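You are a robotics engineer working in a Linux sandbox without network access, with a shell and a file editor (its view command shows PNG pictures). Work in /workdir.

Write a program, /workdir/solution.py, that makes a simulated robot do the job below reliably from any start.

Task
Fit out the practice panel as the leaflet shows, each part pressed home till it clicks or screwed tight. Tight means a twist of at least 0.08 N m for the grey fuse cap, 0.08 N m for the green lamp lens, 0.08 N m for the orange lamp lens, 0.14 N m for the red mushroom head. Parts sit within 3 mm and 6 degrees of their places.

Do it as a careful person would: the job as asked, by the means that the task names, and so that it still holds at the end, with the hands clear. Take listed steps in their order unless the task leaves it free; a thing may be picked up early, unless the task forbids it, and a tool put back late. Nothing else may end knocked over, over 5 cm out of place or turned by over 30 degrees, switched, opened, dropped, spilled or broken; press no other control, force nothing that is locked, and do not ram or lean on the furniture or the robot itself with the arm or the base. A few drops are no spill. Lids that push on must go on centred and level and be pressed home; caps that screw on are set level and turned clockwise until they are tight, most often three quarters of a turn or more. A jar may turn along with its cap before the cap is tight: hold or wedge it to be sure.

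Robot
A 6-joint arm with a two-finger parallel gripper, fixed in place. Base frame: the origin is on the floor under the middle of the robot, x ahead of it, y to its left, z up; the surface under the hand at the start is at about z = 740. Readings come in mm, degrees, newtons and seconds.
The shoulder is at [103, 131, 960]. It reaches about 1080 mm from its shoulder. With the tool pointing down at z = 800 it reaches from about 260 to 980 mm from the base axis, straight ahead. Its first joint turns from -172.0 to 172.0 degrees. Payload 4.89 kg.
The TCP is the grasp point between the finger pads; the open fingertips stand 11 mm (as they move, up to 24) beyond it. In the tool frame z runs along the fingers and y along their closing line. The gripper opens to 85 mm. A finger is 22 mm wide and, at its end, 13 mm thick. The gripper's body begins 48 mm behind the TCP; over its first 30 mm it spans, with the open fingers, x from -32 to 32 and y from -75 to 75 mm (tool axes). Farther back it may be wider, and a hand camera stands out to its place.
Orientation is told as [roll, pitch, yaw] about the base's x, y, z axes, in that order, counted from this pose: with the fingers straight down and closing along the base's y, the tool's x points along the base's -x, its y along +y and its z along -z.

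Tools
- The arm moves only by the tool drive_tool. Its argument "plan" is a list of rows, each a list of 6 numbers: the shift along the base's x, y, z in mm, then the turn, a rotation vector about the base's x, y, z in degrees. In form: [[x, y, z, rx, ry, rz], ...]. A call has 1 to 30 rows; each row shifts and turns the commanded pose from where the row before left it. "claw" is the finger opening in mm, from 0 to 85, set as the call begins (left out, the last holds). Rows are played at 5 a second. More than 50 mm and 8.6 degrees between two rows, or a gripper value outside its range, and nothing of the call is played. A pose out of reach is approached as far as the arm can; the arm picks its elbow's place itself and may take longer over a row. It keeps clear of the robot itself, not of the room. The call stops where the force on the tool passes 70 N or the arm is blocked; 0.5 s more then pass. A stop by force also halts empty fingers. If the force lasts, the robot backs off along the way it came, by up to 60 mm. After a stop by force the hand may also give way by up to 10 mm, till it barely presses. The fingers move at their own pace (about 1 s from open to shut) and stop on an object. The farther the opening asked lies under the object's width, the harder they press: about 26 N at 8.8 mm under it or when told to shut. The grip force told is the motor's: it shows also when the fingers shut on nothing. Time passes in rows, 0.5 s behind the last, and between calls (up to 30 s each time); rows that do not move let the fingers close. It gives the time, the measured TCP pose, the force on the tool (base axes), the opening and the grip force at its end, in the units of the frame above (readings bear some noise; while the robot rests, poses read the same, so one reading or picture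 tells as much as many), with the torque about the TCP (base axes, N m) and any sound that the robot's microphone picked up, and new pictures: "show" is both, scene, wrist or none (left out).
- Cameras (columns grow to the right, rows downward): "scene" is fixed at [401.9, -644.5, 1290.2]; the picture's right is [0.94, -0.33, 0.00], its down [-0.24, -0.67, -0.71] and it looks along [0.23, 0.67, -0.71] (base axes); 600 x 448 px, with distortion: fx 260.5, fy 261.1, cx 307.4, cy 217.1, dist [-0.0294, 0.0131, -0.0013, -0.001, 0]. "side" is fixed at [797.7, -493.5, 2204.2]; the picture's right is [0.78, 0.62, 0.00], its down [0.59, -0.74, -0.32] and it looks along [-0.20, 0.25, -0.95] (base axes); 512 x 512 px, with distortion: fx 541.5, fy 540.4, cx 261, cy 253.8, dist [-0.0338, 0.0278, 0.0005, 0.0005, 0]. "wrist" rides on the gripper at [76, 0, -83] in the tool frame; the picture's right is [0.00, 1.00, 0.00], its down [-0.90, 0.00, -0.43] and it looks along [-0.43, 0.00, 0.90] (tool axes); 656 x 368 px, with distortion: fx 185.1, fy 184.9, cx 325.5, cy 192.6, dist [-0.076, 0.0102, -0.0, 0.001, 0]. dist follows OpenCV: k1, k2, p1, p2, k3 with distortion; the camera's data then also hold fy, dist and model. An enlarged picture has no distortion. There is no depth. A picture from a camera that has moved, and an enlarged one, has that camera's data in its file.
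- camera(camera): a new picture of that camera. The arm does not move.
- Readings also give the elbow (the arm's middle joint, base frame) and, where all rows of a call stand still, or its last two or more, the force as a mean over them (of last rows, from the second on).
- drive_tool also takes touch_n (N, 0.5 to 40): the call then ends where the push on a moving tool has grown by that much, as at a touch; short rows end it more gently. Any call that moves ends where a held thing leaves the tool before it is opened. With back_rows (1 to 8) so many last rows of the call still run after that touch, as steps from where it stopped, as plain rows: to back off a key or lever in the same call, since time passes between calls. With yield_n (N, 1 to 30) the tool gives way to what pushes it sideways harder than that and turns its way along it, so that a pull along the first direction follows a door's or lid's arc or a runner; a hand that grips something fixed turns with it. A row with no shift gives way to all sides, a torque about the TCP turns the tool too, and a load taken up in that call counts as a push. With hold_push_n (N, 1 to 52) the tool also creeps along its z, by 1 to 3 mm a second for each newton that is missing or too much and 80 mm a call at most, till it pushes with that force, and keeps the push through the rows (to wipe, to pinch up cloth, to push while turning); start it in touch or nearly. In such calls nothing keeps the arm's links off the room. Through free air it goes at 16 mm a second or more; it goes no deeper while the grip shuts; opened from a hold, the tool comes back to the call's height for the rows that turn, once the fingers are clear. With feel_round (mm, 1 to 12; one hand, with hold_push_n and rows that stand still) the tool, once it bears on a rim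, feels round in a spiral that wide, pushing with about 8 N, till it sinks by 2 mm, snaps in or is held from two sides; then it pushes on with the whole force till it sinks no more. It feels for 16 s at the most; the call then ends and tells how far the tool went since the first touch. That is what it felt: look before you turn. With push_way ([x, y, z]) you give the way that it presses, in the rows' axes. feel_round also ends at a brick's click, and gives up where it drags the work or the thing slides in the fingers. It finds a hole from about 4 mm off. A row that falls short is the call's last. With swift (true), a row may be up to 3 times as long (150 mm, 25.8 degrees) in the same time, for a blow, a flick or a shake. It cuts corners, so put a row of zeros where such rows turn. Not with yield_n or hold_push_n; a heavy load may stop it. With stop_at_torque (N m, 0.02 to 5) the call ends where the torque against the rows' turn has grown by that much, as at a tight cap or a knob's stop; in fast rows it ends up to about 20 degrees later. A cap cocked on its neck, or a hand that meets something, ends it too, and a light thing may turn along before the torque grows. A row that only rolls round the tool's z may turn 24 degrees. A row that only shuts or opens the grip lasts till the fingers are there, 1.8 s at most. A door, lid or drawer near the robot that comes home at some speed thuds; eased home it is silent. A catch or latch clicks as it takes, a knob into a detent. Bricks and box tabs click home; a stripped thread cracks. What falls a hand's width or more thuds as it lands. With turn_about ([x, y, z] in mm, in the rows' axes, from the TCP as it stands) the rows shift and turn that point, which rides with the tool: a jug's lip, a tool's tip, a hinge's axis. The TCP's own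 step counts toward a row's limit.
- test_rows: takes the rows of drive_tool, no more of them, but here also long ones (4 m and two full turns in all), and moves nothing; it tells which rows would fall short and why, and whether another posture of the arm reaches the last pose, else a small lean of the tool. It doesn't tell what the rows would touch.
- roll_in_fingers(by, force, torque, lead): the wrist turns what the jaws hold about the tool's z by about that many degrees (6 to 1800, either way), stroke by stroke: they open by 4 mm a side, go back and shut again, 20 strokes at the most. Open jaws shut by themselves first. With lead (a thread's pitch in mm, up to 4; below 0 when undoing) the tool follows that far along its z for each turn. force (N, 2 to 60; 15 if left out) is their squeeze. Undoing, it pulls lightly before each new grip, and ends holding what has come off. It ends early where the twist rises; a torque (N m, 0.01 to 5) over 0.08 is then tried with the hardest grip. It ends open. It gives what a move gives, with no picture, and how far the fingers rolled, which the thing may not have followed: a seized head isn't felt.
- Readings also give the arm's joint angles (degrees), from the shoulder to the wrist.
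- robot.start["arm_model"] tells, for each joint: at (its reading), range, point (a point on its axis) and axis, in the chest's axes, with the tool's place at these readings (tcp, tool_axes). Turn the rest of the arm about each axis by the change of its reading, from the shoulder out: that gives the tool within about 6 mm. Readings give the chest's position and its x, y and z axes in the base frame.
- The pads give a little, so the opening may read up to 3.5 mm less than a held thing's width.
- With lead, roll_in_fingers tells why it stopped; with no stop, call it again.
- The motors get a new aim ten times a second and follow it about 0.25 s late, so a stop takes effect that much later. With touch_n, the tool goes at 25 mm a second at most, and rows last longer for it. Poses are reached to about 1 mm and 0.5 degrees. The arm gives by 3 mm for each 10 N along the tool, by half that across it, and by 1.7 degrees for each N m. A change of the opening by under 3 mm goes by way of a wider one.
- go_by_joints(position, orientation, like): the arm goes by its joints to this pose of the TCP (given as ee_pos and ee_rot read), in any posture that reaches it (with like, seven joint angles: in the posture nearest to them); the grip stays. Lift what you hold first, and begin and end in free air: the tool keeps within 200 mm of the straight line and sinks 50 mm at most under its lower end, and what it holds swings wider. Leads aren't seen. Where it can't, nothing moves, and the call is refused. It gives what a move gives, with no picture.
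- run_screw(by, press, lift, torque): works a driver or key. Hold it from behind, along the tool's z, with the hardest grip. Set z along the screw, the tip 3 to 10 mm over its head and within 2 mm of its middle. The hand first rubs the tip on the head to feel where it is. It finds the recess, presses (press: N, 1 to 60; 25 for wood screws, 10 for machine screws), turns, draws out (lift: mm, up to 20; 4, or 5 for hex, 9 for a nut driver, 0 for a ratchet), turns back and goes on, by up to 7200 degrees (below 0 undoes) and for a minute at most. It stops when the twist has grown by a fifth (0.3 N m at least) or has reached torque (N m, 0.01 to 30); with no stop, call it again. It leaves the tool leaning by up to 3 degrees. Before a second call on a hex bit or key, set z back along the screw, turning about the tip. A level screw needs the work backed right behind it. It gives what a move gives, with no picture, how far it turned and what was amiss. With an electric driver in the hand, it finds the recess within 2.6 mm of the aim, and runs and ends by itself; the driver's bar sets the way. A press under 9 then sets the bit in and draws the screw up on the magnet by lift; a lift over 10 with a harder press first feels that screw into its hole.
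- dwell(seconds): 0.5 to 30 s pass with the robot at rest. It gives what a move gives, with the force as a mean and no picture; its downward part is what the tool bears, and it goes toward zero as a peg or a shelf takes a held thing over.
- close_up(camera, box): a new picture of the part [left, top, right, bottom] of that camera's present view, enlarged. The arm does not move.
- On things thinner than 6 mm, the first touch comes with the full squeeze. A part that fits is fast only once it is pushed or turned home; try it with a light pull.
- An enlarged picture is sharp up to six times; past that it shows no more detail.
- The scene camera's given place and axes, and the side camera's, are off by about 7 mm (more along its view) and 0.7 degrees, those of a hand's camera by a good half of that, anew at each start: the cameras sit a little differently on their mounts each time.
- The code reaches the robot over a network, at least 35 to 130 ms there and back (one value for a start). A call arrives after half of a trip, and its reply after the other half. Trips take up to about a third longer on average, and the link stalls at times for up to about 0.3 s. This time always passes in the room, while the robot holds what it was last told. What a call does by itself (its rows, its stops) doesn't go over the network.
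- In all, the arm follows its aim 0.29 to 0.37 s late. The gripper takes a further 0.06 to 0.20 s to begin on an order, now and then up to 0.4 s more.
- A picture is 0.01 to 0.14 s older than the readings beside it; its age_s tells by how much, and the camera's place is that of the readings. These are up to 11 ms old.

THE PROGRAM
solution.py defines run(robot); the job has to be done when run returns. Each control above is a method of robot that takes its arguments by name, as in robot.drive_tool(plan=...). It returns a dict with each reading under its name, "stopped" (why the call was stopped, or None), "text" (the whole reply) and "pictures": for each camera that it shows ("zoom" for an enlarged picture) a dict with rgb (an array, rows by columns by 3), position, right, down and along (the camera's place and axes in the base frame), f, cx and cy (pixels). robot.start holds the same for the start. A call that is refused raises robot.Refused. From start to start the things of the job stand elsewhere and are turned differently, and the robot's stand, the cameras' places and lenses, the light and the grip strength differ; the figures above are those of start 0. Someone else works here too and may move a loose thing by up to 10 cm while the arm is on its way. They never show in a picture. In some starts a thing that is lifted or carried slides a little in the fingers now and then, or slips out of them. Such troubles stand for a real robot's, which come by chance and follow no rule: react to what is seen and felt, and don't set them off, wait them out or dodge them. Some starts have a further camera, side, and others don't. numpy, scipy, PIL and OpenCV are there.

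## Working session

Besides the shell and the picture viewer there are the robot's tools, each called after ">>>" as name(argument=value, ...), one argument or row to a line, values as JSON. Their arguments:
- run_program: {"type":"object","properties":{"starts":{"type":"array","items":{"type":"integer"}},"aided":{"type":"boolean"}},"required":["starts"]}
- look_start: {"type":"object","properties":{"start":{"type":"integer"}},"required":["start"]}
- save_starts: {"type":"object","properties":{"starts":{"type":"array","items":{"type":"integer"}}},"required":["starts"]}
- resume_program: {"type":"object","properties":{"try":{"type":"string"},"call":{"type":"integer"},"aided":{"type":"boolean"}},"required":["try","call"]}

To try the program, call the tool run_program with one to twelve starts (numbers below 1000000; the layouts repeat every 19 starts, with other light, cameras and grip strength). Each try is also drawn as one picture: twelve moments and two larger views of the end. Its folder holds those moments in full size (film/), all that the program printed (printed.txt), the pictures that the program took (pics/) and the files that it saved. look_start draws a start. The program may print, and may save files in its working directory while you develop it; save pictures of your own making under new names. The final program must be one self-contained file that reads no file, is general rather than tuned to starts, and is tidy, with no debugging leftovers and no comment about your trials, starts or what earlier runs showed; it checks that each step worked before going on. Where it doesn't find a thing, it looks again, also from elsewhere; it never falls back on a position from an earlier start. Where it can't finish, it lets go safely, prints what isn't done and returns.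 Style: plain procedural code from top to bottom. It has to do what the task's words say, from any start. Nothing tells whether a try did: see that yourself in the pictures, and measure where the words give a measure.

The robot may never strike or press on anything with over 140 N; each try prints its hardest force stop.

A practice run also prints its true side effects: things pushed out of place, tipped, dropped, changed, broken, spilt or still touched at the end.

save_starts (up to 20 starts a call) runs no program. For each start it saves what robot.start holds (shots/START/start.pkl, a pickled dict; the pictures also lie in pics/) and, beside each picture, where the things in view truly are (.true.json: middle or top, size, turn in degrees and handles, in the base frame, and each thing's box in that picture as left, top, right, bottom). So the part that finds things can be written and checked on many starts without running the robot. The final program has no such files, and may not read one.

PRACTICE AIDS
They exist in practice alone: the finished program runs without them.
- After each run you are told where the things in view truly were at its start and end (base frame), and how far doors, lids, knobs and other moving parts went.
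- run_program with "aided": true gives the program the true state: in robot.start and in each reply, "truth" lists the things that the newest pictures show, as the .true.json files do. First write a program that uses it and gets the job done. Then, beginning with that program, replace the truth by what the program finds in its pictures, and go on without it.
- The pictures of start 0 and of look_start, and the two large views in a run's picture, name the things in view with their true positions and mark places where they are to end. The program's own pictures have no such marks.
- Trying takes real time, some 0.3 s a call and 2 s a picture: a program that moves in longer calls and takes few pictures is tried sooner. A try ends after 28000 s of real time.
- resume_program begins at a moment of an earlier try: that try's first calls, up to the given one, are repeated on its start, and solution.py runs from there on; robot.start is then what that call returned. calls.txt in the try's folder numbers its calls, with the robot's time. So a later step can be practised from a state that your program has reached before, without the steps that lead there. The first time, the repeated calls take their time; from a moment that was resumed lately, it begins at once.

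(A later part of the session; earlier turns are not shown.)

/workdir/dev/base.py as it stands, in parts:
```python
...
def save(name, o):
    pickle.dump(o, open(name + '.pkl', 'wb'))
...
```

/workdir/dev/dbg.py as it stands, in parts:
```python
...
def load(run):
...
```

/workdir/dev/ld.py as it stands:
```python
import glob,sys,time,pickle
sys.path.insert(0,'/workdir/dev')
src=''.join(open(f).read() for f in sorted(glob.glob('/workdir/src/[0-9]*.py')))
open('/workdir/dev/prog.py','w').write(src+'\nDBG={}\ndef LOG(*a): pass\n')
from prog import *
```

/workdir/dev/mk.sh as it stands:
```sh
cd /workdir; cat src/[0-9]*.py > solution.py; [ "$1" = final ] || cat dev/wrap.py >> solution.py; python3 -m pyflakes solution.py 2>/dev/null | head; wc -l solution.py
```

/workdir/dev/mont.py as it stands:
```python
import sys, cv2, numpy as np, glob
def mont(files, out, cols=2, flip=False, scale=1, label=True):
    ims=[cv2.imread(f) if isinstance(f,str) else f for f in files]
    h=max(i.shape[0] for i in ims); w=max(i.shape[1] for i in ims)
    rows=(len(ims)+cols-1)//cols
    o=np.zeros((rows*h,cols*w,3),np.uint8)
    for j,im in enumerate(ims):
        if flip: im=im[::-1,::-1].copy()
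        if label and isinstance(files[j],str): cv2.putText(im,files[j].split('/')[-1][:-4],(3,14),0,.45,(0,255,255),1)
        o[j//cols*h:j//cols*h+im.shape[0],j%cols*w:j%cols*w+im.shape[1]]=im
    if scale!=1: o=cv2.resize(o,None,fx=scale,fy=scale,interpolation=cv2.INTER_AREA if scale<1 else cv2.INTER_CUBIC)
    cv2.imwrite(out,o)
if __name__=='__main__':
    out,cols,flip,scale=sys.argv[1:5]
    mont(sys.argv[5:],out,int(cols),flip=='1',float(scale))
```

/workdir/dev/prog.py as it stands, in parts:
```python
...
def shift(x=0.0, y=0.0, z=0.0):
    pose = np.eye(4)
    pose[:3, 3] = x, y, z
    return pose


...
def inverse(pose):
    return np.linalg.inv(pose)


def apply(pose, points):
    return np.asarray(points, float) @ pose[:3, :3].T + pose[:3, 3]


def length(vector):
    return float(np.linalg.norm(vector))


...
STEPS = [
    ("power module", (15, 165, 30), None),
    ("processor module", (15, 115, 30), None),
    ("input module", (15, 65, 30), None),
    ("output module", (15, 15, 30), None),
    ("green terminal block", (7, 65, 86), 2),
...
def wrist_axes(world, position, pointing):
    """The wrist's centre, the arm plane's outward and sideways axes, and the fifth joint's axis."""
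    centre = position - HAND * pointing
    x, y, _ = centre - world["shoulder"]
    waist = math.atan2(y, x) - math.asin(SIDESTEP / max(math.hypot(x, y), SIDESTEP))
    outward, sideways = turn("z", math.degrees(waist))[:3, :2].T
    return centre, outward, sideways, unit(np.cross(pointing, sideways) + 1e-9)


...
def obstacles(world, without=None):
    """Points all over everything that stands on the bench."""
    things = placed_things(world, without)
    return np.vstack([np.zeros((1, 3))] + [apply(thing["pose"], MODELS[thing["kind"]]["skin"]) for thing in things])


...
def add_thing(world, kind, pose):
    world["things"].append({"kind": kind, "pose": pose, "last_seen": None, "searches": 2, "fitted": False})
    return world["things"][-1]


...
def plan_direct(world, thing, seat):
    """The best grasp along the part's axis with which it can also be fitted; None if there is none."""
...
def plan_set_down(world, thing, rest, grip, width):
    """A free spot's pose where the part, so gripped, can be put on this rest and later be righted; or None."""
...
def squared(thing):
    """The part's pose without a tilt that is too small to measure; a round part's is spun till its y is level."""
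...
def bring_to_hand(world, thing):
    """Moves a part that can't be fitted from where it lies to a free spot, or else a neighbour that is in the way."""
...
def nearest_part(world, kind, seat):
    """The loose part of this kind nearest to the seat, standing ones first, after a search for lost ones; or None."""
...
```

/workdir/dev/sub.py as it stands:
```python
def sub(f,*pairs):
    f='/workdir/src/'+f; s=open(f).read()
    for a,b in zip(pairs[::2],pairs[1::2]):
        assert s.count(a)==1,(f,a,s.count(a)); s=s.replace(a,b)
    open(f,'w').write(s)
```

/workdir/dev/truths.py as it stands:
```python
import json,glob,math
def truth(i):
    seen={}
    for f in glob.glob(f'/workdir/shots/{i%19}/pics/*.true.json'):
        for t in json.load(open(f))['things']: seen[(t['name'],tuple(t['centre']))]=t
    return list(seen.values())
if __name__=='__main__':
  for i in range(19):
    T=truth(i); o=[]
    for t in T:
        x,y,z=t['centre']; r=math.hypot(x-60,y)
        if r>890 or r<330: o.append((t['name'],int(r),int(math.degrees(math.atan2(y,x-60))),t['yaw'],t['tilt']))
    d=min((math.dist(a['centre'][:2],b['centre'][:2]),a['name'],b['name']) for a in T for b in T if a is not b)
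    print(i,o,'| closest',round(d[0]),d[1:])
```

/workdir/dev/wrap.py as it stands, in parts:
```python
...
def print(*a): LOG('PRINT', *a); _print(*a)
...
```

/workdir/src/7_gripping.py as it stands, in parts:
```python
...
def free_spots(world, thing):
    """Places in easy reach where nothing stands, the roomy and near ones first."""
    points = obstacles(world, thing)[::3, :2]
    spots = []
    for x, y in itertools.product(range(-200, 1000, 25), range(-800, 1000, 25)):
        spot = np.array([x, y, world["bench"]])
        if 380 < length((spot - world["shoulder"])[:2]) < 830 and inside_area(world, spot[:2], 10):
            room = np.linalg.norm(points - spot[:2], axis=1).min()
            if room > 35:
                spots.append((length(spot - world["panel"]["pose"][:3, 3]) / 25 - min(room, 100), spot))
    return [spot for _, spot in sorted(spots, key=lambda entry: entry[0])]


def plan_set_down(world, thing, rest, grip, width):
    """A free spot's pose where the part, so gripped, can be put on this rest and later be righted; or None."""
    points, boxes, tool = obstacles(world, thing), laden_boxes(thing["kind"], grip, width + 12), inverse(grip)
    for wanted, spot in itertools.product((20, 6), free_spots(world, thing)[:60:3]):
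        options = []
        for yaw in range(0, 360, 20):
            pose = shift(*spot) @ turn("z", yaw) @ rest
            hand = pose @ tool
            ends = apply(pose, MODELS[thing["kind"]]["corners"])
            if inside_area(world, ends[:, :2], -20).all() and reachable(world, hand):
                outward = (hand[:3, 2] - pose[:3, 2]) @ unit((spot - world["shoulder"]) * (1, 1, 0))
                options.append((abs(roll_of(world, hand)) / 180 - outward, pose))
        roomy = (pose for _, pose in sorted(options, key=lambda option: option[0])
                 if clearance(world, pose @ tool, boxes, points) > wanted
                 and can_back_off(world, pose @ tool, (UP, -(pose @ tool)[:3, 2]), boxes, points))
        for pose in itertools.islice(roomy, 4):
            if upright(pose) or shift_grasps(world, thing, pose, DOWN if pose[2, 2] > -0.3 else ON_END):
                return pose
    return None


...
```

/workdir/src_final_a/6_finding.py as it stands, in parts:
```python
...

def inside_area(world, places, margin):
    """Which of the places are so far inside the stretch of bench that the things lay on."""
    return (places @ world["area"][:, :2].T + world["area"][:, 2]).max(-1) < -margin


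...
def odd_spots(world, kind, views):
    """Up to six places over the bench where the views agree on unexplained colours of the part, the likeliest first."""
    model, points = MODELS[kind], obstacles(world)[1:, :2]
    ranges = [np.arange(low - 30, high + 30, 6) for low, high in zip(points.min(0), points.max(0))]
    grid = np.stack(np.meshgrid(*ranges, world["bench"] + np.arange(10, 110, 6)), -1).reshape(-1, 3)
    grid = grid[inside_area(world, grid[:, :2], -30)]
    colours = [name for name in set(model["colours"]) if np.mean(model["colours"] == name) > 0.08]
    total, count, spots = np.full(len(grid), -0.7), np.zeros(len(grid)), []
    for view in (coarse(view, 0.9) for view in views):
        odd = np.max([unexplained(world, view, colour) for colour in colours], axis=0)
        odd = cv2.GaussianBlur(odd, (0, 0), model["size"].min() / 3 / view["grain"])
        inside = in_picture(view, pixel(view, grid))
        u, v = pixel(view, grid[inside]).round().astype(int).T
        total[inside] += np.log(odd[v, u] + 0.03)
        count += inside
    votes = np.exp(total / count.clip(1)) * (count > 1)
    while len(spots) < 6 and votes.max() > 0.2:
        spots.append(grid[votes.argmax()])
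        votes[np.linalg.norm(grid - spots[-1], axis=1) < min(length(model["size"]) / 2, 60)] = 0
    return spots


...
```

```bash
cd /workdir; python3 - <<'E'
import glob,json,os
from PIL import Image
fs=sorted(glob.glob('runs/033_start49/pics/*_zoom.json'),key=lambda f:int(os.path.basename(f).split('_')[0]))
cl=[l.split()[0] for l in open('runs/033_start49/calls.txt') if 'close_up' in l]
print(len(fs),len(cl))
sel=[]
for f,c in zip(fs,cl):
    if 228<int(c)<266: j=json.load(open(f)); print(c,os.path.basename(f),j['position'],j['along']); sel.append(f)
o=Image.new('RGB',(2*656,2*373))
for k,f in enumerate(sel[1:5]): o.paste(Image.open(f[:-4]+'png').convert('RGB'),((k%2)*656,(k//2)*373))
o.save('/tmp/a.png')
E
```

```text
182 182
231 267_zoom.json [1023.1, -309.1, 951.6] [-0.0955, -0.0096, -0.9954]
241 278_zoom.json [588.7, 340.6, 970.5] [0.088, 0.0264, -0.9958]
247 285_zoom.json [650.5, 279.3, 924.3] [-0.1477, 0.4013, -0.904]
258 296_zoom.json [501.2, 161.0, 1050.0] [0.8015, 0.1289, -0.5839]
260 298_zoom.json [744.0, 80.4, 1041.5] [0.1798, 0.5155, -0.8378]
262 301_zoom.json [587.5, -496.9, 1157.9] [0.4821, 0.2019, -0.8525]
264 303_zoom.json [589.3, -303.1, 1161.0] [0.4904, -0.2018, -0.8478]
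```

View /tmp/a.png

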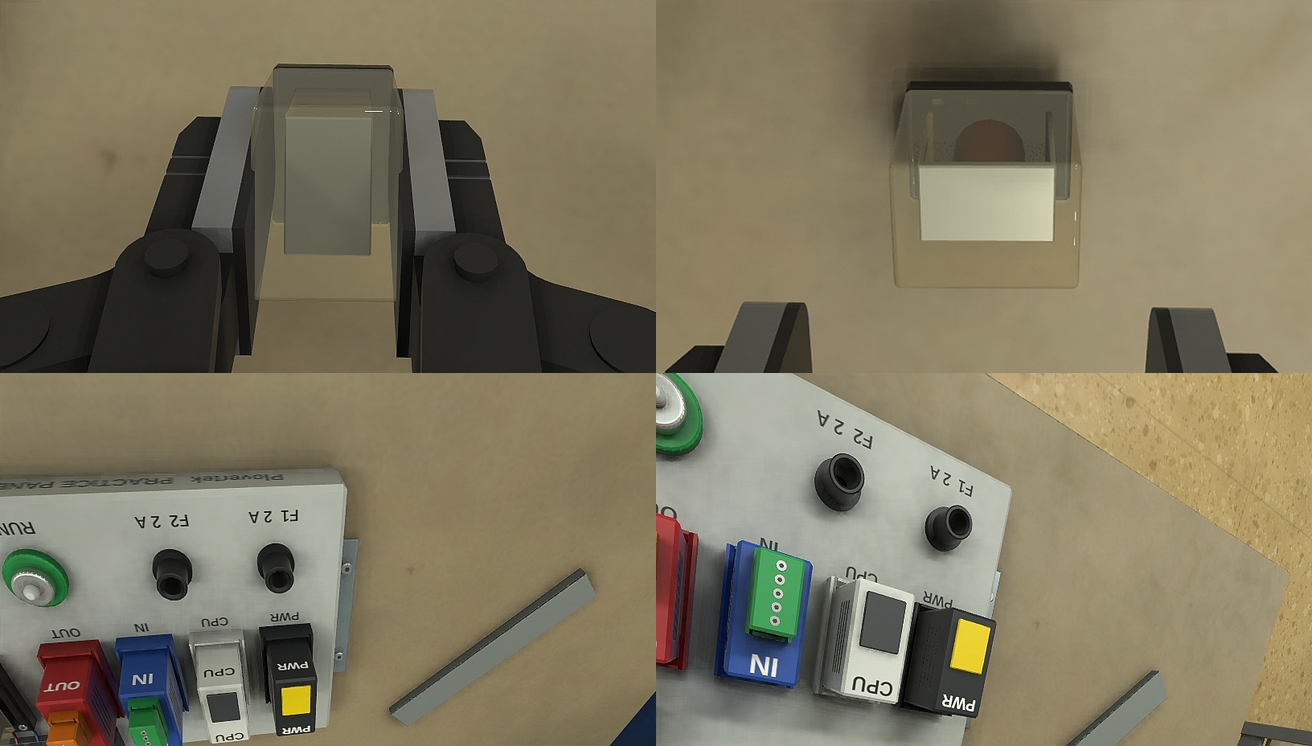

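```bash
cd /workdir/dev; grep -l "plan_set_down\|try_to_fit\|do_step" t*.py f*.py | xargs wc -l; for f in $(grep -l "plan_set_down" t*.py | tail -2); do echo "## $f"; cat $f; done; for r in ../runs/02[3-9]* ../runs/03[01]*; do [ -f $r/dbg.pkl ] && echo -n "$(basename $r) "; done
```

```text
   79 t16.py
   19 t17.py
   24 t7.py
 1772 final_a.py
 1894 total
## t7.py
from dbg import *
for r in sys.argv[1:]:
    D=pickle.load(open(f'runs/{r}/dbg.pkl','rb')); w=D['world']
    if 'first' not in D: continue
    w['things']=D['first']; w['panel']=w['things'][0]; w['opening']=85; w['held']=None; w['tried']=[]
    for t in w['things']: t['fitted']=False
    print('==',r)
    for kind,place,_ in STEPS:
        t0=time.time(); seat=w['panel']['pose']@shift(*place); th=next(t for t in w['things'] if t['kind']==kind and not t.get('fitted'))
        if th['pose'] is None: print(kind,'unseen'); th['fitted']=True; continue
        th['pose']=squared(th); g=plan_direct(w,th,seat); msg=''
        for _ in range(3):
            if g: break
            th['pose']=squared(th); g=plan_shift(w,th)
            if g:
                P=plan_set_down(w,th,g['rest'],g['grip'],g['width']); msg+=f" shift span {g['span']:.1f} slant {angle_between((th['pose']@g['tool'])[:3,2],-UP):.0f}/{angle_between((P@g['tool'])[:3,2],-UP):.0f}"
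                th['pose']=P; g=plan_direct(w,th,seat)
            else: break
        th['pose']=None
        if g:
            room,s=best_seat(w,kind,seat,g['tool'],g['width'],obstacles(w))
            if msg: print('  ',kind,msg,round(time.time()-t0,1))
        else: print('  ',kind,'NONE',msg)
        th['pose']=seat; th['fitted']=True
023_start0 023_start14 023_start17 023_start6 024_start26 024_start29 024_start32 024_start33 024_start34 024_start35 025_start11 025_start15 025_start3 025_start8 026_start1 026_start12 026_start14 026_start17 026_start5 026_start9 027_start12 028_start1 029_start17 030_start12 031_start10 031_start13 031_start2 031_start6 
```

```bash
cd /workdir/dev; cat > t29.py <<'E'
from dbg import *
import prog
old=prog.free_spots
def new(world, thing):
    points = obstacles(world, thing)[::3, :2]
    spots = []
    for x, y in itertools.product(range(-200, 1000, 25), range(-800, 1000, 25)):
        spot = np.array([x, y, world["bench"]])
        inward = -((spot[:2] @ world["area"][:, :2].T + world["area"][:, 2]).max(-1))
        if 380 < length((spot - world["shoulder"])[:2]) < 830 and inward>10:
            room = np.linalg.norm(points - spot[:2], axis=1).min()
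            if room > 35:
                spots.append((length(spot - world["panel"]["pose"][:3, 3]) / 25 - min(room, 80) - min(inward,120)/2, spot))
    return [spot for _, spot in sorted(spots, key=lambda entry: entry[0])]
prog.free_spots={'old':old,'new':new}[sys.argv[1]]
for r in sys.argv[2:]:
    D=pickle.load(open(f'../runs/{r}/dbg.pkl','rb')); w=D['world']
    w['things']=[dict(t) for t in D['first']]; w['panel']=w['things'][0]; w['opening']=85; w['held']=None; w['tried']=[]; w['doubted']=[]
    for t in w['things']: t['fitted']=False; t['searches']=0
    out=[]; t0=time.time()
    def pick(w,t,g): w['held']=dict(thing=t,grip=g['grip'],width=g['width']); t['pose']=None
    def put(w,rest):
        h=w['held']; P=plan_set_down(w,h['thing'],rest,h['grip'],h['width']); h['thing']['pose']=P; w['held']=None
        loc=apply(inverse(w['panel']['pose']),P[:3,3]); inward=-(P[:2,3]@w['area'][:,:2].T+w['area'][:,2]).max()
        out.append(f"{h['thing']['kind'][:9]}({loc[0]:.0f},{loc[1]:.0f}|{inward:.0f})")
    prog.pick_up=pick; prog.set_down=put
    for kind,place,_ in STEPS:
        seat=w['panel']['pose']@shift(*place)
        for i in range(6):
            th=nearest_part(w,kind,seat)
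            if th is None: out.append('UNSEEN '+kind); break
            th['pose']=squared(th)
            if plan_direct(w,th,seat): th.update(pose=seat,fitted=True); break
            try: bring_to_hand(w,th)
            except RuntimeError as e: out.append('FAIL '+kind); break
        else: out.append('LOOP '+kind)
    print(r,round(time.time()-t0),' '.join(out),flush=True)
E
export OMP_NUM_THREADS=1 OPENBLAS_NUM_THREADS=1; R="023_start0 028_start1 031_start2 025_start3 026_start5 031_start6 024_start26 025_start8 026_start9 031_start10 025_start11 027_start12 031_start13 026_start14 025_start15 024_start35 029_start17"; timeout 560 python3 t29.py old $R > /tmp/old.txt 2>&1 & sleep 2;  timeout 560 python3 t29.py new $R > /tmp/new.txt 2>&1; wait; cat /tmp/old.txt; echo; cat /tmp/new.txt
```

```text
023_start0 19 green ter(87,320|69) orange le(87,320|69)
Traceback (most recent call last):
  File "/workdir/dev/t29.py", line 18, in <module>
    w['things']=[dict(t) for t in D['first']]; w['panel']=w['things'][0]; w['opening']=85; w['held']=None; w['tried']=[]; w['doubted']=[]
                                  ~^^^^^^^^^
TypeError: 'int' object is not iterable

023_start0 19 green ter(187,170|222) orange le(187,220|190)
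Traceback (most recent call last):
  File "/workdir/dev/t29.py", line 18, in <module>
    w['things']=[dict(t) for t in D['first']]; w['panel']=w['things'][0]; w['opening']=85; w['held']=None; w['tried']=[]; w['doubted']=[]
                                  ~^^^^^^^^^
TypeError: 'int' object is not iterable
```

```bash
cd /workdir/dev; sed -i 's/    w\[.things.\]=\[dict(t) for t in D\[.first.\]\]/    if not isinstance(D.get("first"),list): continue\n&/' t29.py; export OMP_NUM_THREADS=1 OPENBLAS_NUM_THREADS=1; R="023_start0 026_start1 031_start2 025_start3 026_start5 023_start6 024_start26 025_start8 026_start9 024_start29 025_start11 026_start12 024_start32 026_start14 025_start15 024_start35 026_start17"; timeout 560 python3 t29.py old $R > /tmp/old.txt 2>&1 & sleep 2;  timeout 560 python3 t29.py new $R > /tmp/new.txt 2>&1; wait; cat /tmp/old.txt; echo; cat /tmp/new.txt
```

```text
023_start0 21 green ter(87,320|69) orange le(87,320|69)
026_start1 10 relay(262,-255|125)
031_start2 14 processor(187,-30|272) relay(-88,320|18)
025_start3 19 orange te(-71,329|64) orange te(-80,321|56) fuse cap(-80,321|56)
026_start5 19 input mod(212,195|170) orange te(212,195|170)
023_start6 7 
024_start26 25 input mod(-88,320|34) FAIL fuse
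025_start8 7 
026_start9 84 relay(87,320|90) fuse(87,320|90) fuse cap(87,320|90) fuse cap(87,320|90)
024_start29 8 
025_start11 18 orange te(-80,330|24) orange te(-88,320|18) relay(-88,320|18) mushroom (87,320|83)
026_start12 17 orange le(87,320|153)
024_start32 32 relay(87,320|78) relay(-88,320|56)
026_start14 6 
025_start15 13 green ter(87,320|16)
024_start35 10 processor(-38,295|23) duct cove(12,345|41)
026_start17 6 

023_start0 19 green ter(187,170|222) orange le(187,220|190)
026_start1 8 relay(187,20|278)
031_start2 14 processor(187,-30|272) relay(-13,320|93)
025_start3 19 orange te(21,300|156) orange te(9,303|144) fuse cap(9,303|144)
026_start5 22 input mod(187,145|213) orange te(187,145|213)
023_start6 6 
024_start26 22 input mod(37,320|122) FAIL fuse
025_start8 7 
026_start9 83 relay(87,295|114) fuse(87,295|114) fuse cap(87,295|114) fuse cap(87,295|114)
024_start29 6 
025_start11 18 orange te(-2,301|106) orange te(-13,295|97) relay(-13,295|97) mushroom (12,320|116)
026_start12 15 orange le(187,-55|272)
024_start32 30 relay(12,295|122) relay(187,-54|262)
026_start14 5 
025_start15 14 green ter(187,170|148)
024_start35 11 processor(187,20|255) duct cove(37,320|75)
026_start17 7 
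```

```bash
cd /workdir; python3 - <<'E'
import sys; sys.path.insert(0,'dev')
from sub import sub
sub('6_finding.py','''def inside_area(world, places, margin):
    """Which of the places are so far inside the stretch of bench that the things lay on."""
    return (places @ world["area"][:, :2].T + world["area"][:, 2]).max(-1) < -margin
''','''def depth_in_area(world, places):
    """How far the places are inside the stretch of bench that the things lay on."""
    return -(places @ world["area"][:, :2].T + world["area"][:, 2]).max(-1)
''','grid[inside_area(world, grid[:, :2], -30)]','grid[depth_in_area(world, grid[:, :2]) > -30]')
sub('7_gripping.py','''    """Places in easy reach where nothing stands, the roomy and near ones first."""''',
'''    """Places in easy reach where nothing stands, first those that are roomy, near and well away from the edge."""''',
'''        spot = np.array([x, y, world["bench"]])
        if 380 < length((spot - world["shoulder"])[:2]) < 830 and inside_area(world, spot[:2], 10):
''','''        spot, depth = np.array([x, y, world["bench"]]), depth_in_area(world, np.array([x, y]))
        if 380 < length((spot - world["shoulder"])[:2]) < 830 and depth > 10:
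''','''                spots.append((length(spot - world["panel"]["pose"][:3, 3]) / 25 - min(room, 100), spot))
''','''                distance = length(spot - world["panel"]["pose"][:3, 3])
                spots.append((distance / 25 - min(room, 100) - min(depth, 100) / 2, spot))
''','inside_area(world, ends[:, :2], -20).all()','depth_in_area(world, ends[:, :2]).min() > -20')
E
grep -n inside_area src/*.py; cd dev; export OMP_NUM_THREADS=1 OPENBLAS_NUM_THREADS=1; timeout 560 python3 t29.py old 023_start0 026_start1 031_start2 025_start3 026_start5 024_start26 > /tmp/old.txt 2>&1 & sleep 2;  timeout 560 python3 t29.py old 025_start11 026_start12 024_start32 025_start15 024_start35 026_start9 > /tmp/new.txt 2>&1; wait; cat /tmp/old.txt /tmp/new.txt; grep -n "fuse " ../runs/024_start26/log.txt | head -30 | cut -c1-200
```

```text
023_start0 22 green ter(137,295|105) orange le(162,295|112)
026_start1 10 relay(262,-255|125)
031_start2 14 processor(187,-30|272) relay(12,320|93)
025_start3 20 orange te(-18,347|117) orange te(-27,338|108) fuse cap(97,321|185)
026_start5 22 input mod(212,195|170) orange te(212,195|170)
024_start26 21 input mod(-38,320|84) FAIL fuse
025_start11 21 orange te(-2,301|106) orange te(-13,295|97) relay(-13,295|97) mushroom (12,345|109)
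026_start12 18 orange le(87,320|153)
024_start32 33 relay(-13,320|104) relay(112,320|72)
025_start15 17 green ter(187,170|148)
024_start35 11 processor(187,20|255) duct cove(37,320|75)
026_start9 101 relay(12,320|108) fuse(12,320|108) fuse cap(12,320|108) fuse cap(12,320|108)
81:549s c248 p50 grasp fuse [776.15 -154.68 759.08] [0.00 0.00 1.00] 9.80 9.80 21.80 0.00
82:553s c250 p51 measure 1 fuse 0.70 [-0.06 0.37 0.00 0.00 0.00 0.00]
90:604s c274 p57 search 3 [[fuse [[800.36 9.75 759.08] [0.00 0.00 1.00]]]] 2.02
91:604s c274 p57 grasp fuse [800.36 9.75 759.08] [0.00 0.00 1.00] 9.80 9.80 21.80 0.00
92:613s c276 p58 measure 1 fuse 0.68 [-0.70 0.61 0.00 0.00 0.00 0.00]
99:646s c294 p61 grasp fuse cap [520.98 87.51 754.10] [0.00 0.00 1.00] 25.80 25.80 37.80 0.00
100:649s c296 p62 measure 1 fuse cap 0.77 [-0.04 0.56 0.00 0.00 0.00 0.00]
111:752s c321 p64 grasp fuse cap [620.29 -177.07 754.10] [0.00 0.00 1.00] 25.80 25.80 37.80 0.00
112:757s c323 p65 measure 1 fuse cap 0.82 [0.01 0.65 0.00 0.00 0.00 0.00]
```

```bash
cd /workdir; sh dev/mk.sh final; awk 'length>120{print FILENAME": "FNR}' solution.py; python3 -c "import solution; print('ok')"; diff dev/final_a.py solution.py; cp solution.py dev/final_b.py
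```

```text
1777 solution.py
ok
339c339
< BENCH_HUE = np.array([0.087, -0.235])
---
> BENCH_TONE = np.array([0.087, -0.235, 4.86])
365c365
<     """Log of red / green, of blue / green and of brightness, less the bench top's."""
---
>     """Log of red / green, of blue / green and of brightness, less the bench top's, or less its usual ones."""
368,369c368
<     sample = values[::3, ::3].reshape(-1, 3)
<     bench = np.r_[BENCH_HUE, np.median(sample[:, 2])]
---
>     sample, bench = values[::3, ::3].reshape(-1, 3), BENCH_TONE
985,987c984,986
< def inside_area(world, places, margin):
<     """Which of the places are so far inside the stretch of bench that the things lay on."""
<     return (places @ world["area"][:, :2].T + world["area"][:, 2]).max(-1) < -margin
---
> def depth_in_area(world, places):
>     """How far the places are inside the stretch of bench that the things lay on."""
>     return -(places @ world["area"][:, :2].T + world["area"][:, 2]).max(-1)
1142c1141
<     grid = grid[inside_area(world, grid[:, :2], -30)]
---
>     grid = grid[depth_in_area(world, grid[:, :2]) > -30]
1270a1270,1273
> # How far the fingertips may go past the part's waist in a grasp that only shifts it.
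> FIRM_BITES, SHALLOW_BITES = (12, 9, 6, 4, 2.5), (0, -2, -4.5, -7, -9)
> 
> 
1331c1334
<     """Places in easy reach where nothing stands, the roomy and near ones first."""
---
>     """Places in easy reach where nothing stands, first those that are roomy, near and well away from the edge."""
1335,1336c1338,1339
<         spot = np.array([x, y, world["bench"]])
<         if 380 < length((spot - world["shoulder"])[:2]) < 830 and inside_area(world, spot[:2], 10):
---
>         spot, depth = np.array([x, y, world["bench"]]), depth_in_area(world, np.array([x, y]))
>         if 380 < length((spot - world["shoulder"])[:2]) < 830 and depth > 10:
1339c1342,1343
<                 spots.append((length(spot - world["panel"]["pose"][:3, 3]) / 25 - min(room, 100), spot))
---
>                 distance = length(spot - world["panel"]["pose"][:3, 3])
>                 spots.append((distance / 25 - min(room, 100) - min(depth, 100) / 2, spot))
1352c1356
<             if inside_area(world, ends[:, :2], -20).all() and reachable(world, hand):
---
>             if depth_in_area(world, ends[:, :2]).min() > -20 and reachable(world, hand):
1364c1368
< def slanted_tools(world, base, width, poses):
---
> def slanted_tools(world, base, width, poses, bites):
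1366,1367c1370,1371
<     bites = itertools.product((12, 9, 6, 4, 2.5), (0, 3, -3, 6, -6, 8.5, -8.5))
<     tools = [(min(bite, 11 - abs(aside)), base @ shift(aside, 0, bite - fingertip(width))) for bite, aside in bites]
---
>     tools = [(min(bite, 11 - abs(aside)), base @ shift(aside, 0, bite - fingertip(width)))
>              for bite, aside in itertools.product(bites, (0, 3, -3, 6, -6, 8.5, -8.5))]
1373c1377
< def shift_grasps(world, thing, pose, side, skew=0, endwise=False):
---
> def shift_grasps(world, thing, pose, side, skew=0, endwise=False, bites=FIRM_BITES):
1388c1392
<             for hold, tool in slanted_tools(world, base, width, [pose, shift(z=world["bench"]) @ rest])[::2]:
---
>             for hold, tool in slanted_tools(world, base, width, [pose, shift(z=world["bench"]) @ rest], bites)[::2]:
1399c1403
< def plan_shift(world, thing):
---
> def plan_shift(world, thing, bites):
1401a1406
>     bites = [bite for bite in bites if bite + MODELS[thing["kind"]]["size"].min() / 2 >= 6]
1407c1412
<         grasps = shift_grasps(world, thing, thing["pose"], *way)
---
>         grasps = shift_grasps(world, thing, thing["pose"], *way, bites=bites)
1688c1693
<     for gap, other in sorted(gaps, key=lambda entry: entry[0]):
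---
>     for bites, (gap, other) in itertools.product((FIRM_BITES, SHALLOW_BITES), sorted(gaps, key=lambda entry: entry[0])):
1690c1695
<         grasp = plan_shift(world, other) if gap < 110 else None
---
>         grasp = plan_shift(world, other, bites) if gap < 110 else None
```

>>> run_program(
  starts=[48,50,51,52,53,54],
)

```text
start 48: the program ran to its end; ended at 1246 s after 431 calls; force stops 0; side effects: none; picture: runs/034_start48/film.png
truly, at the start (base frame, mm): white fuse middle [786.0, -72.0, 759.0], turned 91.0 degrees; white fuse middle [487.0, -117.0, 759.0], turned -97.0 degrees; black power module middle [734.0, 325.0, 769.0], turned -98.0 degrees; white processor module middle [759.0, 112.0, 769.0], turned -149.0 degrees; blue input module middle [488.0, 516.0, 772.0], turned 30.0 degrees; red output module middle [697.0, 412.0, 772.0], turned 50.0 degrees; green terminal block middle [805.0, -156.0, 752.0], turned -21.0 degrees; orange terminal block middle [761.0, -264.0, 752.0], turned -1.0 degrees; clear relay middle [499.0, -161.0, 760.0], turned 155.0 degrees; clear relay middle [553.0, -371.0, 760.0], turned 18.0 degrees; clear relay middle [774.0, 24.0, 760.0], turned -55.0 degrees; grey fuse cap middle [696.0, -4.0, 754.0], turned -17.0 degrees; grey fuse cap middle [426.0, -163.0, 754.0], turned 10.0 degrees; green lamp lens middle [891.0, -240.0, 751.0], turned 47.0 degrees; orange lamp lens middle [648.0, -331.0, 751.0], turned 87.0 degrees; red mushroom head middle [440.0, -107.0, 754.0], turned 78.0 degrees
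truly, at the end (base frame, mm): white fuse middle [498.0, 225.0, 789.0], turned 121.0 degrees; white fuse middle [498.0, 290.0, 789.0], turned -48.0 degrees; black power module middle [578.0, 295.0, 799.0], turned -90.0 degrees; white processor module middle [578.0, 245.0, 799.0], turned -90.0 degrees; blue input module middle [578.0, 195.0, 802.0], turned -90.0 degrees; red output module middle [578.0, 145.0, 802.0], turned -90.0 degrees; green terminal block middle [570.0, 195.0, 838.0], turned 90.0 degrees; orange terminal block middle [570.0, 145.0, 838.0], turned 90.0 degrees; clear relay middle [583.0, 30.0, 806.0], turned 90.0 degrees; clear relay middle [583.0, -20.0, 806.0], turned -90.0 degrees; clear relay middle [583.0, 80.0, 806.0], turned -90.0 degrees; grey fuse cap middle [498.0, 290.0, 799.0], turned 91.0 degrees; grey fuse cap middle [498.0, 225.0, 799.0], turned 162.0 degrees; green lamp lens middle [498.0, 145.0, 790.0], turned 132.0 degrees; orange lamp lens middle [498.0, 75.0, 790.0], turned -133.0 degrees; red mushroom head middle [498.0, -15.0, 804.0], turned -141.0 degrees
All parts are fitted.

start 50: the program ran to its end; ended at 1229 s after 443 calls; force stops 0; side effects: none; picture: runs/034_start50/film.png
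truly, at the start (base frame, mm): white fuse middle [655.0, 126.0, 759.0], turned 108.0 degrees; white fuse middle [493.0, -107.0, 759.0], turned 110.0 degrees; black power module middle [402.0, 518.0, 769.0], turned -9.0 degrees; white processor module middle [394.0, 622.0, 769.0], turned 169.0 degrees; blue input module middle [534.0, 586.0, 772.0], turned -175.0 degrees; red output module middle [367.0, 251.0, 772.0], turned 165.0 degrees; green terminal block middle [673.0, 206.0, 752.0], turned 33.0 degrees; orange terminal block middle [719.0, -162.0, 752.0], turned -69.0 degrees; clear relay middle [695.0, -7.0, 760.0], turned 46.0 degrees; clear relay middle [691.0, -309.0, 760.0], turned -110.0 degrees; clear relay middle [665.0, 53.0, 760.0], turned 112.0 degrees; grey fuse cap middle [396.0, -182.0, 754.0], turned 92.0 degrees; grey fuse cap middle [772.0, -185.0, 754.0], turned 81.0 degrees; green lamp lens middle [484.0, -219.0, 751.0], turned 56.0 degrees; orange lamp lens middle [363.0, 47.0, 751.0], turned -157.0 degrees; red mushroom head middle [441.0, -95.0, 754.0], turned 158.0 degrees
truly, at the end (base frame, mm): white fuse middle [449.0, 340.0, 789.0], turned 138.0 degrees; white fuse middle [448.0, 275.0, 789.0], turned 155.0 degrees; black power module middle [528.0, 345.0, 799.0], turned -90.0 degrees; white processor module middle [528.0, 295.0, 799.0], turned -90.0 degrees; blue input module middle [528.0, 245.0, 802.0], turned -90.0 degrees; red output module middle [528.0, 195.0, 802.0], turned -90.0 degrees; green terminal block middle [520.0, 245.0, 838.0], turned 90.0 degrees; orange terminal block middle [520.0, 195.0, 838.0], turned 90.0 degrees; clear relay middle [533.0, 80.0, 806.0], turned -90.0 degrees; clear relay middle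 [533.0, 30.0, 806.0], turned -90.0 degrees; clear relay middle [533.0, 130.0, 806.0], turned 90.0 degrees; grey fuse cap middle [448.0, 340.0, 799.0], turned -110.0 degrees; grey fuse cap middle [448.0, 275.0, 799.0], turned -149.0 degrees; green lamp lens middle [448.0, 195.0, 790.0], turned 156.0 degrees; orange lamp lens middle [448.0, 125.0, 790.0], turned -68.0 degrees; red mushroom head middle [448.0, 35.0, 804.0], turned -101.0 degrees
All parts are fitted.

start 51: the program ran to its end; ended at 1351 s after 457 calls; force stops 0; side effects: none; picture: runs/034_start51/film.png
truly, at the start (base frame, mm): white fuse middle [483.0, -595.0, 759.0], turned -137.0 degrees; white fuse middle [751.0, -250.0, 759.0], turned -120.0 degrees; black power module middle [500.0, 311.0, 769.0], turned 57.0 degrees; white processor module middle [800.0, -178.0, 769.0], turned 2.0 degrees; blue input module middle [770.0, 230.0, 772.0], turned -175.0 degrees; red output module middle [716.0, 143.0, 772.0], turned 165.0 degrees; green terminal block middle [568.0, -568.0, 752.0], turned 165.0 degrees; orange terminal block middle [824.0, -431.0, 752.0], turned 105.0 degrees; clear relay middle [730.0, -191.0, 760.0], turned 156.0 degrees; clear relay middle [744.0, -140.0, 760.0], turned 140.0 degrees; clear relay middle [701.0, -530.0, 766.0], turned -25.0 degrees; grey fuse cap middle [749.0, -353.0, 754.0], turned 59.0 degrees; grey fuse cap middle [551.0, -432.0, 754.0], turned 111.0 degrees; green lamp lens middle [819.0, -337.0, 751.0], turned -66.0 degrees; orange lamp lens middle [599.0, -518.0, 751.0], turned 12.0 degrees; red mushroom head middle [490.0, -391.0, 754.0], turned -64.0 degrees
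truly, at the end (base frame, mm): white fuse middle [548.0, -25.0, 789.0], turned -92.0 degrees; white fuse middle [548.0, 40.0, 789.0], turned -121.0 degrees; black power module middle [628.0, 45.0, 799.0], turned -90.0 degrees; white processor module middle [628.0, -5.0, 799.0], turned -90.0 degrees; blue input module middle [628.0, -55.0, 802.0], turned -90.0 degrees; red output module middle [628.0, -105.0, 802.0], turned -90.0 degrees; green terminal block middle [620.0, -55.0, 838.0], turned 90.0 degrees; orange terminal block middle [620.0, -105.0, 838.0], turned 90.0 degrees; clear relay middle [633.0, -270.0, 806.0], turned 90.0 degrees; clear relay middle [633.0, -220.0, 806.0], turned -90.0 degrees; clear relay middle [633.0, -170.0, 806.0], turned -90.0 degrees; grey fuse cap middle [548.0, 40.0, 799.0], turned -163.0 degrees; grey fuse cap middle [548.0, -25.0, 799.0], turned -120.0 degrees; green lamp lens middle [548.0, -105.0, 790.0], turned 19.0 degrees; orange lamp lens middle [548.0, -175.0, 790.0], turned 96.0 degrees; red mushroom head middle [548.0, -265.0, 804.0], turned 39.0 degrees
All parts are fitted.

start 52: the program ran to its end; ended at 1240 s after 436 calls; force stops 0; side effects: none; picture: runs/034_start52/film.png
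truly, at the start (base frame, mm): white fuse middle [497.0, -152.0, 759.0], turned 128.0 degrees; white fuse middle [553.0, -194.0, 759.0], turned 110.0 degrees; black power module middle [485.0, 373.0, 769.0], turned -170.0 degrees; white processor module middle [569.0, 506.0, 769.0], turned -101.0 degrees; blue input module middle [797.0, 309.0, 772.0], turned -31.0 degrees; red output module middle [554.0, 584.0, 772.0], turned 36.0 degrees; green terminal block middle [538.0, -333.0, 752.0], turned 42.0 degrees; orange terminal block middle [596.0, -238.0, 752.0], turned -81.0 degrees; clear relay middle [880.0, -295.0, 760.0], turned -111.0 degrees; clear relay middle [820.0, -48.0, 760.0], turned 80.0 degrees; clear relay middle [804.0, -177.0, 760.0], turned -146.0 degrees; grey fuse cap middle [739.0, -46.0, 754.0], turned -19.0 degrees; grey fuse cap middle [805.0, -416.0, 754.0], turned 32.0 degrees; green lamp lens middle [479.0, 82.0, 751.0], turned -89.0 degrees; orange lamp lens middle [466.0, -108.0, 751.0], turned 56.0 degrees; red mushroom head middle [586.0, -419.0, 754.0], turned -178.0 degrees
truly, at the end (base frame, mm): white fuse middle [548.0, 240.0, 789.0], turned -142.0 degrees; white fuse middle [548.0, 175.0, 789.0], turned 141.0 degrees; black power module middle [628.0, 245.0, 799.0], turned -90.0 degrees; white processor module middle [628.0, 195.0, 799.0], turned -90.0 degrees; blue input module middle [628.0, 145.0, 802.0], turned -90.0 degrees; red output module middle [628.0, 95.0, 802.0], turned -90.0 degrees; green terminal block middle [620.0, 145.0, 838.0], turned 90.0 degrees; orange terminal block middle [620.0, 95.0, 838.0], turned -90.0 degrees; clear relay middle [633.0, -70.0, 806.0], turned -90.0 degrees; clear relay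 middle [634.0, 30.0, 806.0], turned -90.0 degrees; clear relay middle [633.0, -20.0, 806.0], turned 90.0 degrees; grey fuse cap middle [548.0, 240.0, 799.0], turned 83.0 degrees; grey fuse cap middle [548.0, 175.0, 799.0], turned 162.0 degrees; green lamp lens middle [548.0, 95.0, 790.0], turned -29.0 degrees; orange lamp lens middle [548.0, 25.0, 790.0], turned 161.0 degrees; red mushroom head middle [548.0, -65.0, 804.0], turned -71.0 degrees
relay: it isn't where it was seen
All parts are fitted.

start 53: the program ran to its end; ended at 1253 s after 463 calls; force stops 0; side effects: none; picture: runs/034_start53/film.png
truly, at the start (base frame, mm): white fuse middle [706.0, -222.0, 765.0], turned -45.0 degrees; white fuse middle [468.0, 1.0, 759.0], turned 112.0 degrees; black power module middle [691.0, 387.0, 769.0], turned -49.0 degrees; white processor module middle [779.0, 359.0, 769.0], turned 171.0 degrees; blue input module middle [714.0, 319.0, 772.0], turned -104.0 degrees; red output module middle [566.0, 372.0, 772.0], turned 141.0 degrees; green terminal block middle [697.0, -334.0, 758.0], turned 129.0 degrees; orange terminal block middle [554.0, -241.0, 752.0], turned -70.0 degrees; clear relay middle [813.0, -345.0, 760.0], turned 23.0 degrees; clear relay middle [822.0, -116.0, 760.0], turned -104.0 degrees; clear relay middle [768.0, -128.0, 760.0], turned -159.0 degrees; grey fuse cap middle [461.0, -158.0, 754.0], turned -30.0 degrees; grey fuse cap middle [758.0, -81.0, 754.0], turned 93.0 degrees; green lamp lens middle [664.0, -402.0, 751.0], turned 75.0 degrees; orange lamp lens middle [474.0, -367.0, 751.0], turned -167.0 degrees; red mushroom head middle [537.0, -323.0, 754.0], turned -148.0 degrees
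truly, at the end (base frame, mm): white fuse middle [548.0, 175.0, 789.0], turned -15.0 degrees; white fuse middle [549.0, 240.0, 789.0], turned 143.0 degrees; black power module middle [628.0, 245.0, 799.0], turned -90.0 degrees; white processor module middle [628.0, 195.0, 799.0], turned -90.0 degrees; blue input module middle [628.0, 145.0, 802.0], turned -90.0 degrees; red output module middle [628.0, 95.0, 802.0], turned -90.0 degrees; green terminal block middle [620.0, 145.0, 838.0], turned 90.0 degrees; orange terminal block middle [620.0, 95.0, 838.0], turned -90.0 degrees; clear relay middle [633.0, -70.0, 806.0], turned -90.0 degrees; clear relay middle [633.0, -20.0, 806.0], turned -90.0 degrees; clear relay middle [633.0, 30.0, 806.0], turned -90.0 degrees; grey fuse cap middle [548.0, 175.0, 799.0], turned 107.0 degrees; grey fuse cap middle [548.0, 240.0, 799.0], turned -154.0 degrees; green lamp lens middle [548.0, 95.0, 790.0], turned 177.0 degrees; orange lamp lens middle [548.0, 25.0, 790.0], turned -44.0 degrees; red mushroom head middle [548.0, -65.0, 804.0], turned -41.0 degrees
orange lens: the fingers didn't close on it as they should
All parts are fitted.

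start 54: the program ran to its end; ended at 1467 s after 529 calls; force stops 0; side effects: none; picture: runs/034_start54/film.png
truly, at the start (base frame, mm): white fuse middle [819.0, 7.0, 759.0], turned -34.0 degrees; white fuse middle [906.0, -76.0, 759.0], turned 163.0 degrees; black power module middle [629.0, 470.0, 769.0], turned 67.0 degrees; white processor module middle [735.0, 645.0, 769.0], turned -71.0 degrees; blue input module middle [710.0, 513.0, 772.0], turned -7.0 degrees; red output module middle [830.0, 344.0, 772.0], turned -82.0 degrees; green terminal block middle [797.0, 228.0, 752.0], turned 143.0 degrees; orange terminal block middle [546.0, -201.0, 752.0], turned 115.0 degrees; clear relay middle [528.0, -68.0, 760.0], turned 86.0 degrees; clear relay middle [865.0, 131.0, 760.0], turned -47.0 degrees; clear relay middle [647.0, -169.0, 760.0], turned -136.0 degrees; grey fuse cap middle [694.0, -317.0, 754.0], turned 70.0 degrees; grey fuse cap middle [815.0, 80.0, 754.0], turned -97.0 degrees; green lamp lens middle [590.0, -285.0, 751.0], turned 144.0 degrees; orange lamp lens middle [636.0, -118.0, 751.0], turned -12.0 degrees; red mushroom head middle [883.0, -134.0, 754.0], turned -1.0 degrees
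truly, at the end (base frame, mm): white fuse middle [598.0, 340.0, 789.0], turned 21.0 degrees; white fuse middle [598.0, 275.0, 789.0], turned -175.0 degrees; black power module middle [678.0, 345.0, 799.0], turned -90.0 degrees; white processor module middle [678.0, 295.0, 799.0], turned -90.0 degrees; blue input module middle [678.0, 245.0, 802.0], turned -90.0 degrees; red output module middle [678.0, 195.0, 802.0], turned -90.0 degrees; green terminal block middle [670.0, 245.0, 838.0], turned 90.0 degrees; orange terminal block middle [670.0, 195.0, 838.0], turned -90.0 degrees; clear relay middle [683.0, 80.0, 806.0], turned 90.0 degrees; clear relay middle [684.0, 130.0, 806.0], turned -90.0 degrees; clear relay middle [683.0, 30.0, 806.0], turned 90.0 degrees; grey fuse cap middle [598.0, 275.0, 799.0], turned -159.0 degrees; grey fuse cap middle [598.0, 340.0, 799.0], turned 9.0 degrees; green lamp lens middle [598.0, 195.0, 790.0], turned -119.0 degrees; orange lamp lens middle [598.0, 125.0, 790.0], turned 103.0 degrees; red mushroom head middle [598.0, 35.0, 804.0], turned 86.0 degrees
power module: it slipped out of the fingers
input module: it isn't where it was seen
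All parts are fitted.
```

```bash
cd /workdir/dev; cat ends.py; python3 ends.py 034_start48 034_start50 034_start51 034_start52 034_start53 034_start54 033_start45 033_start47
```

```text
import sys,cv2,glob,numpy as np
from mont import mont
ims=[]
for r in sys.argv[1:]:
    f=cv2.imread(sorted(glob.glob(f'/workdir/runs/{r}/film/*.png'))[-1])
    hsv=cv2.cvtColor(f,cv2.COLOR_BGR2HSV)
    big=cv2.imread(f'/workdir/runs/{r}/film.png')[600:]
    a=cv2.resize(f,None,fx=400/f.shape[0],fy=400/f.shape[0],interpolation=cv2.INTER_CUBIC)
    im=np.hstack([a,big[:400,640:]]); cv2.putText(im,r,(3,16),0,.6,(0,255,255),2); ims.append(im)
mont(ims,'/tmp/a.png',1)
```

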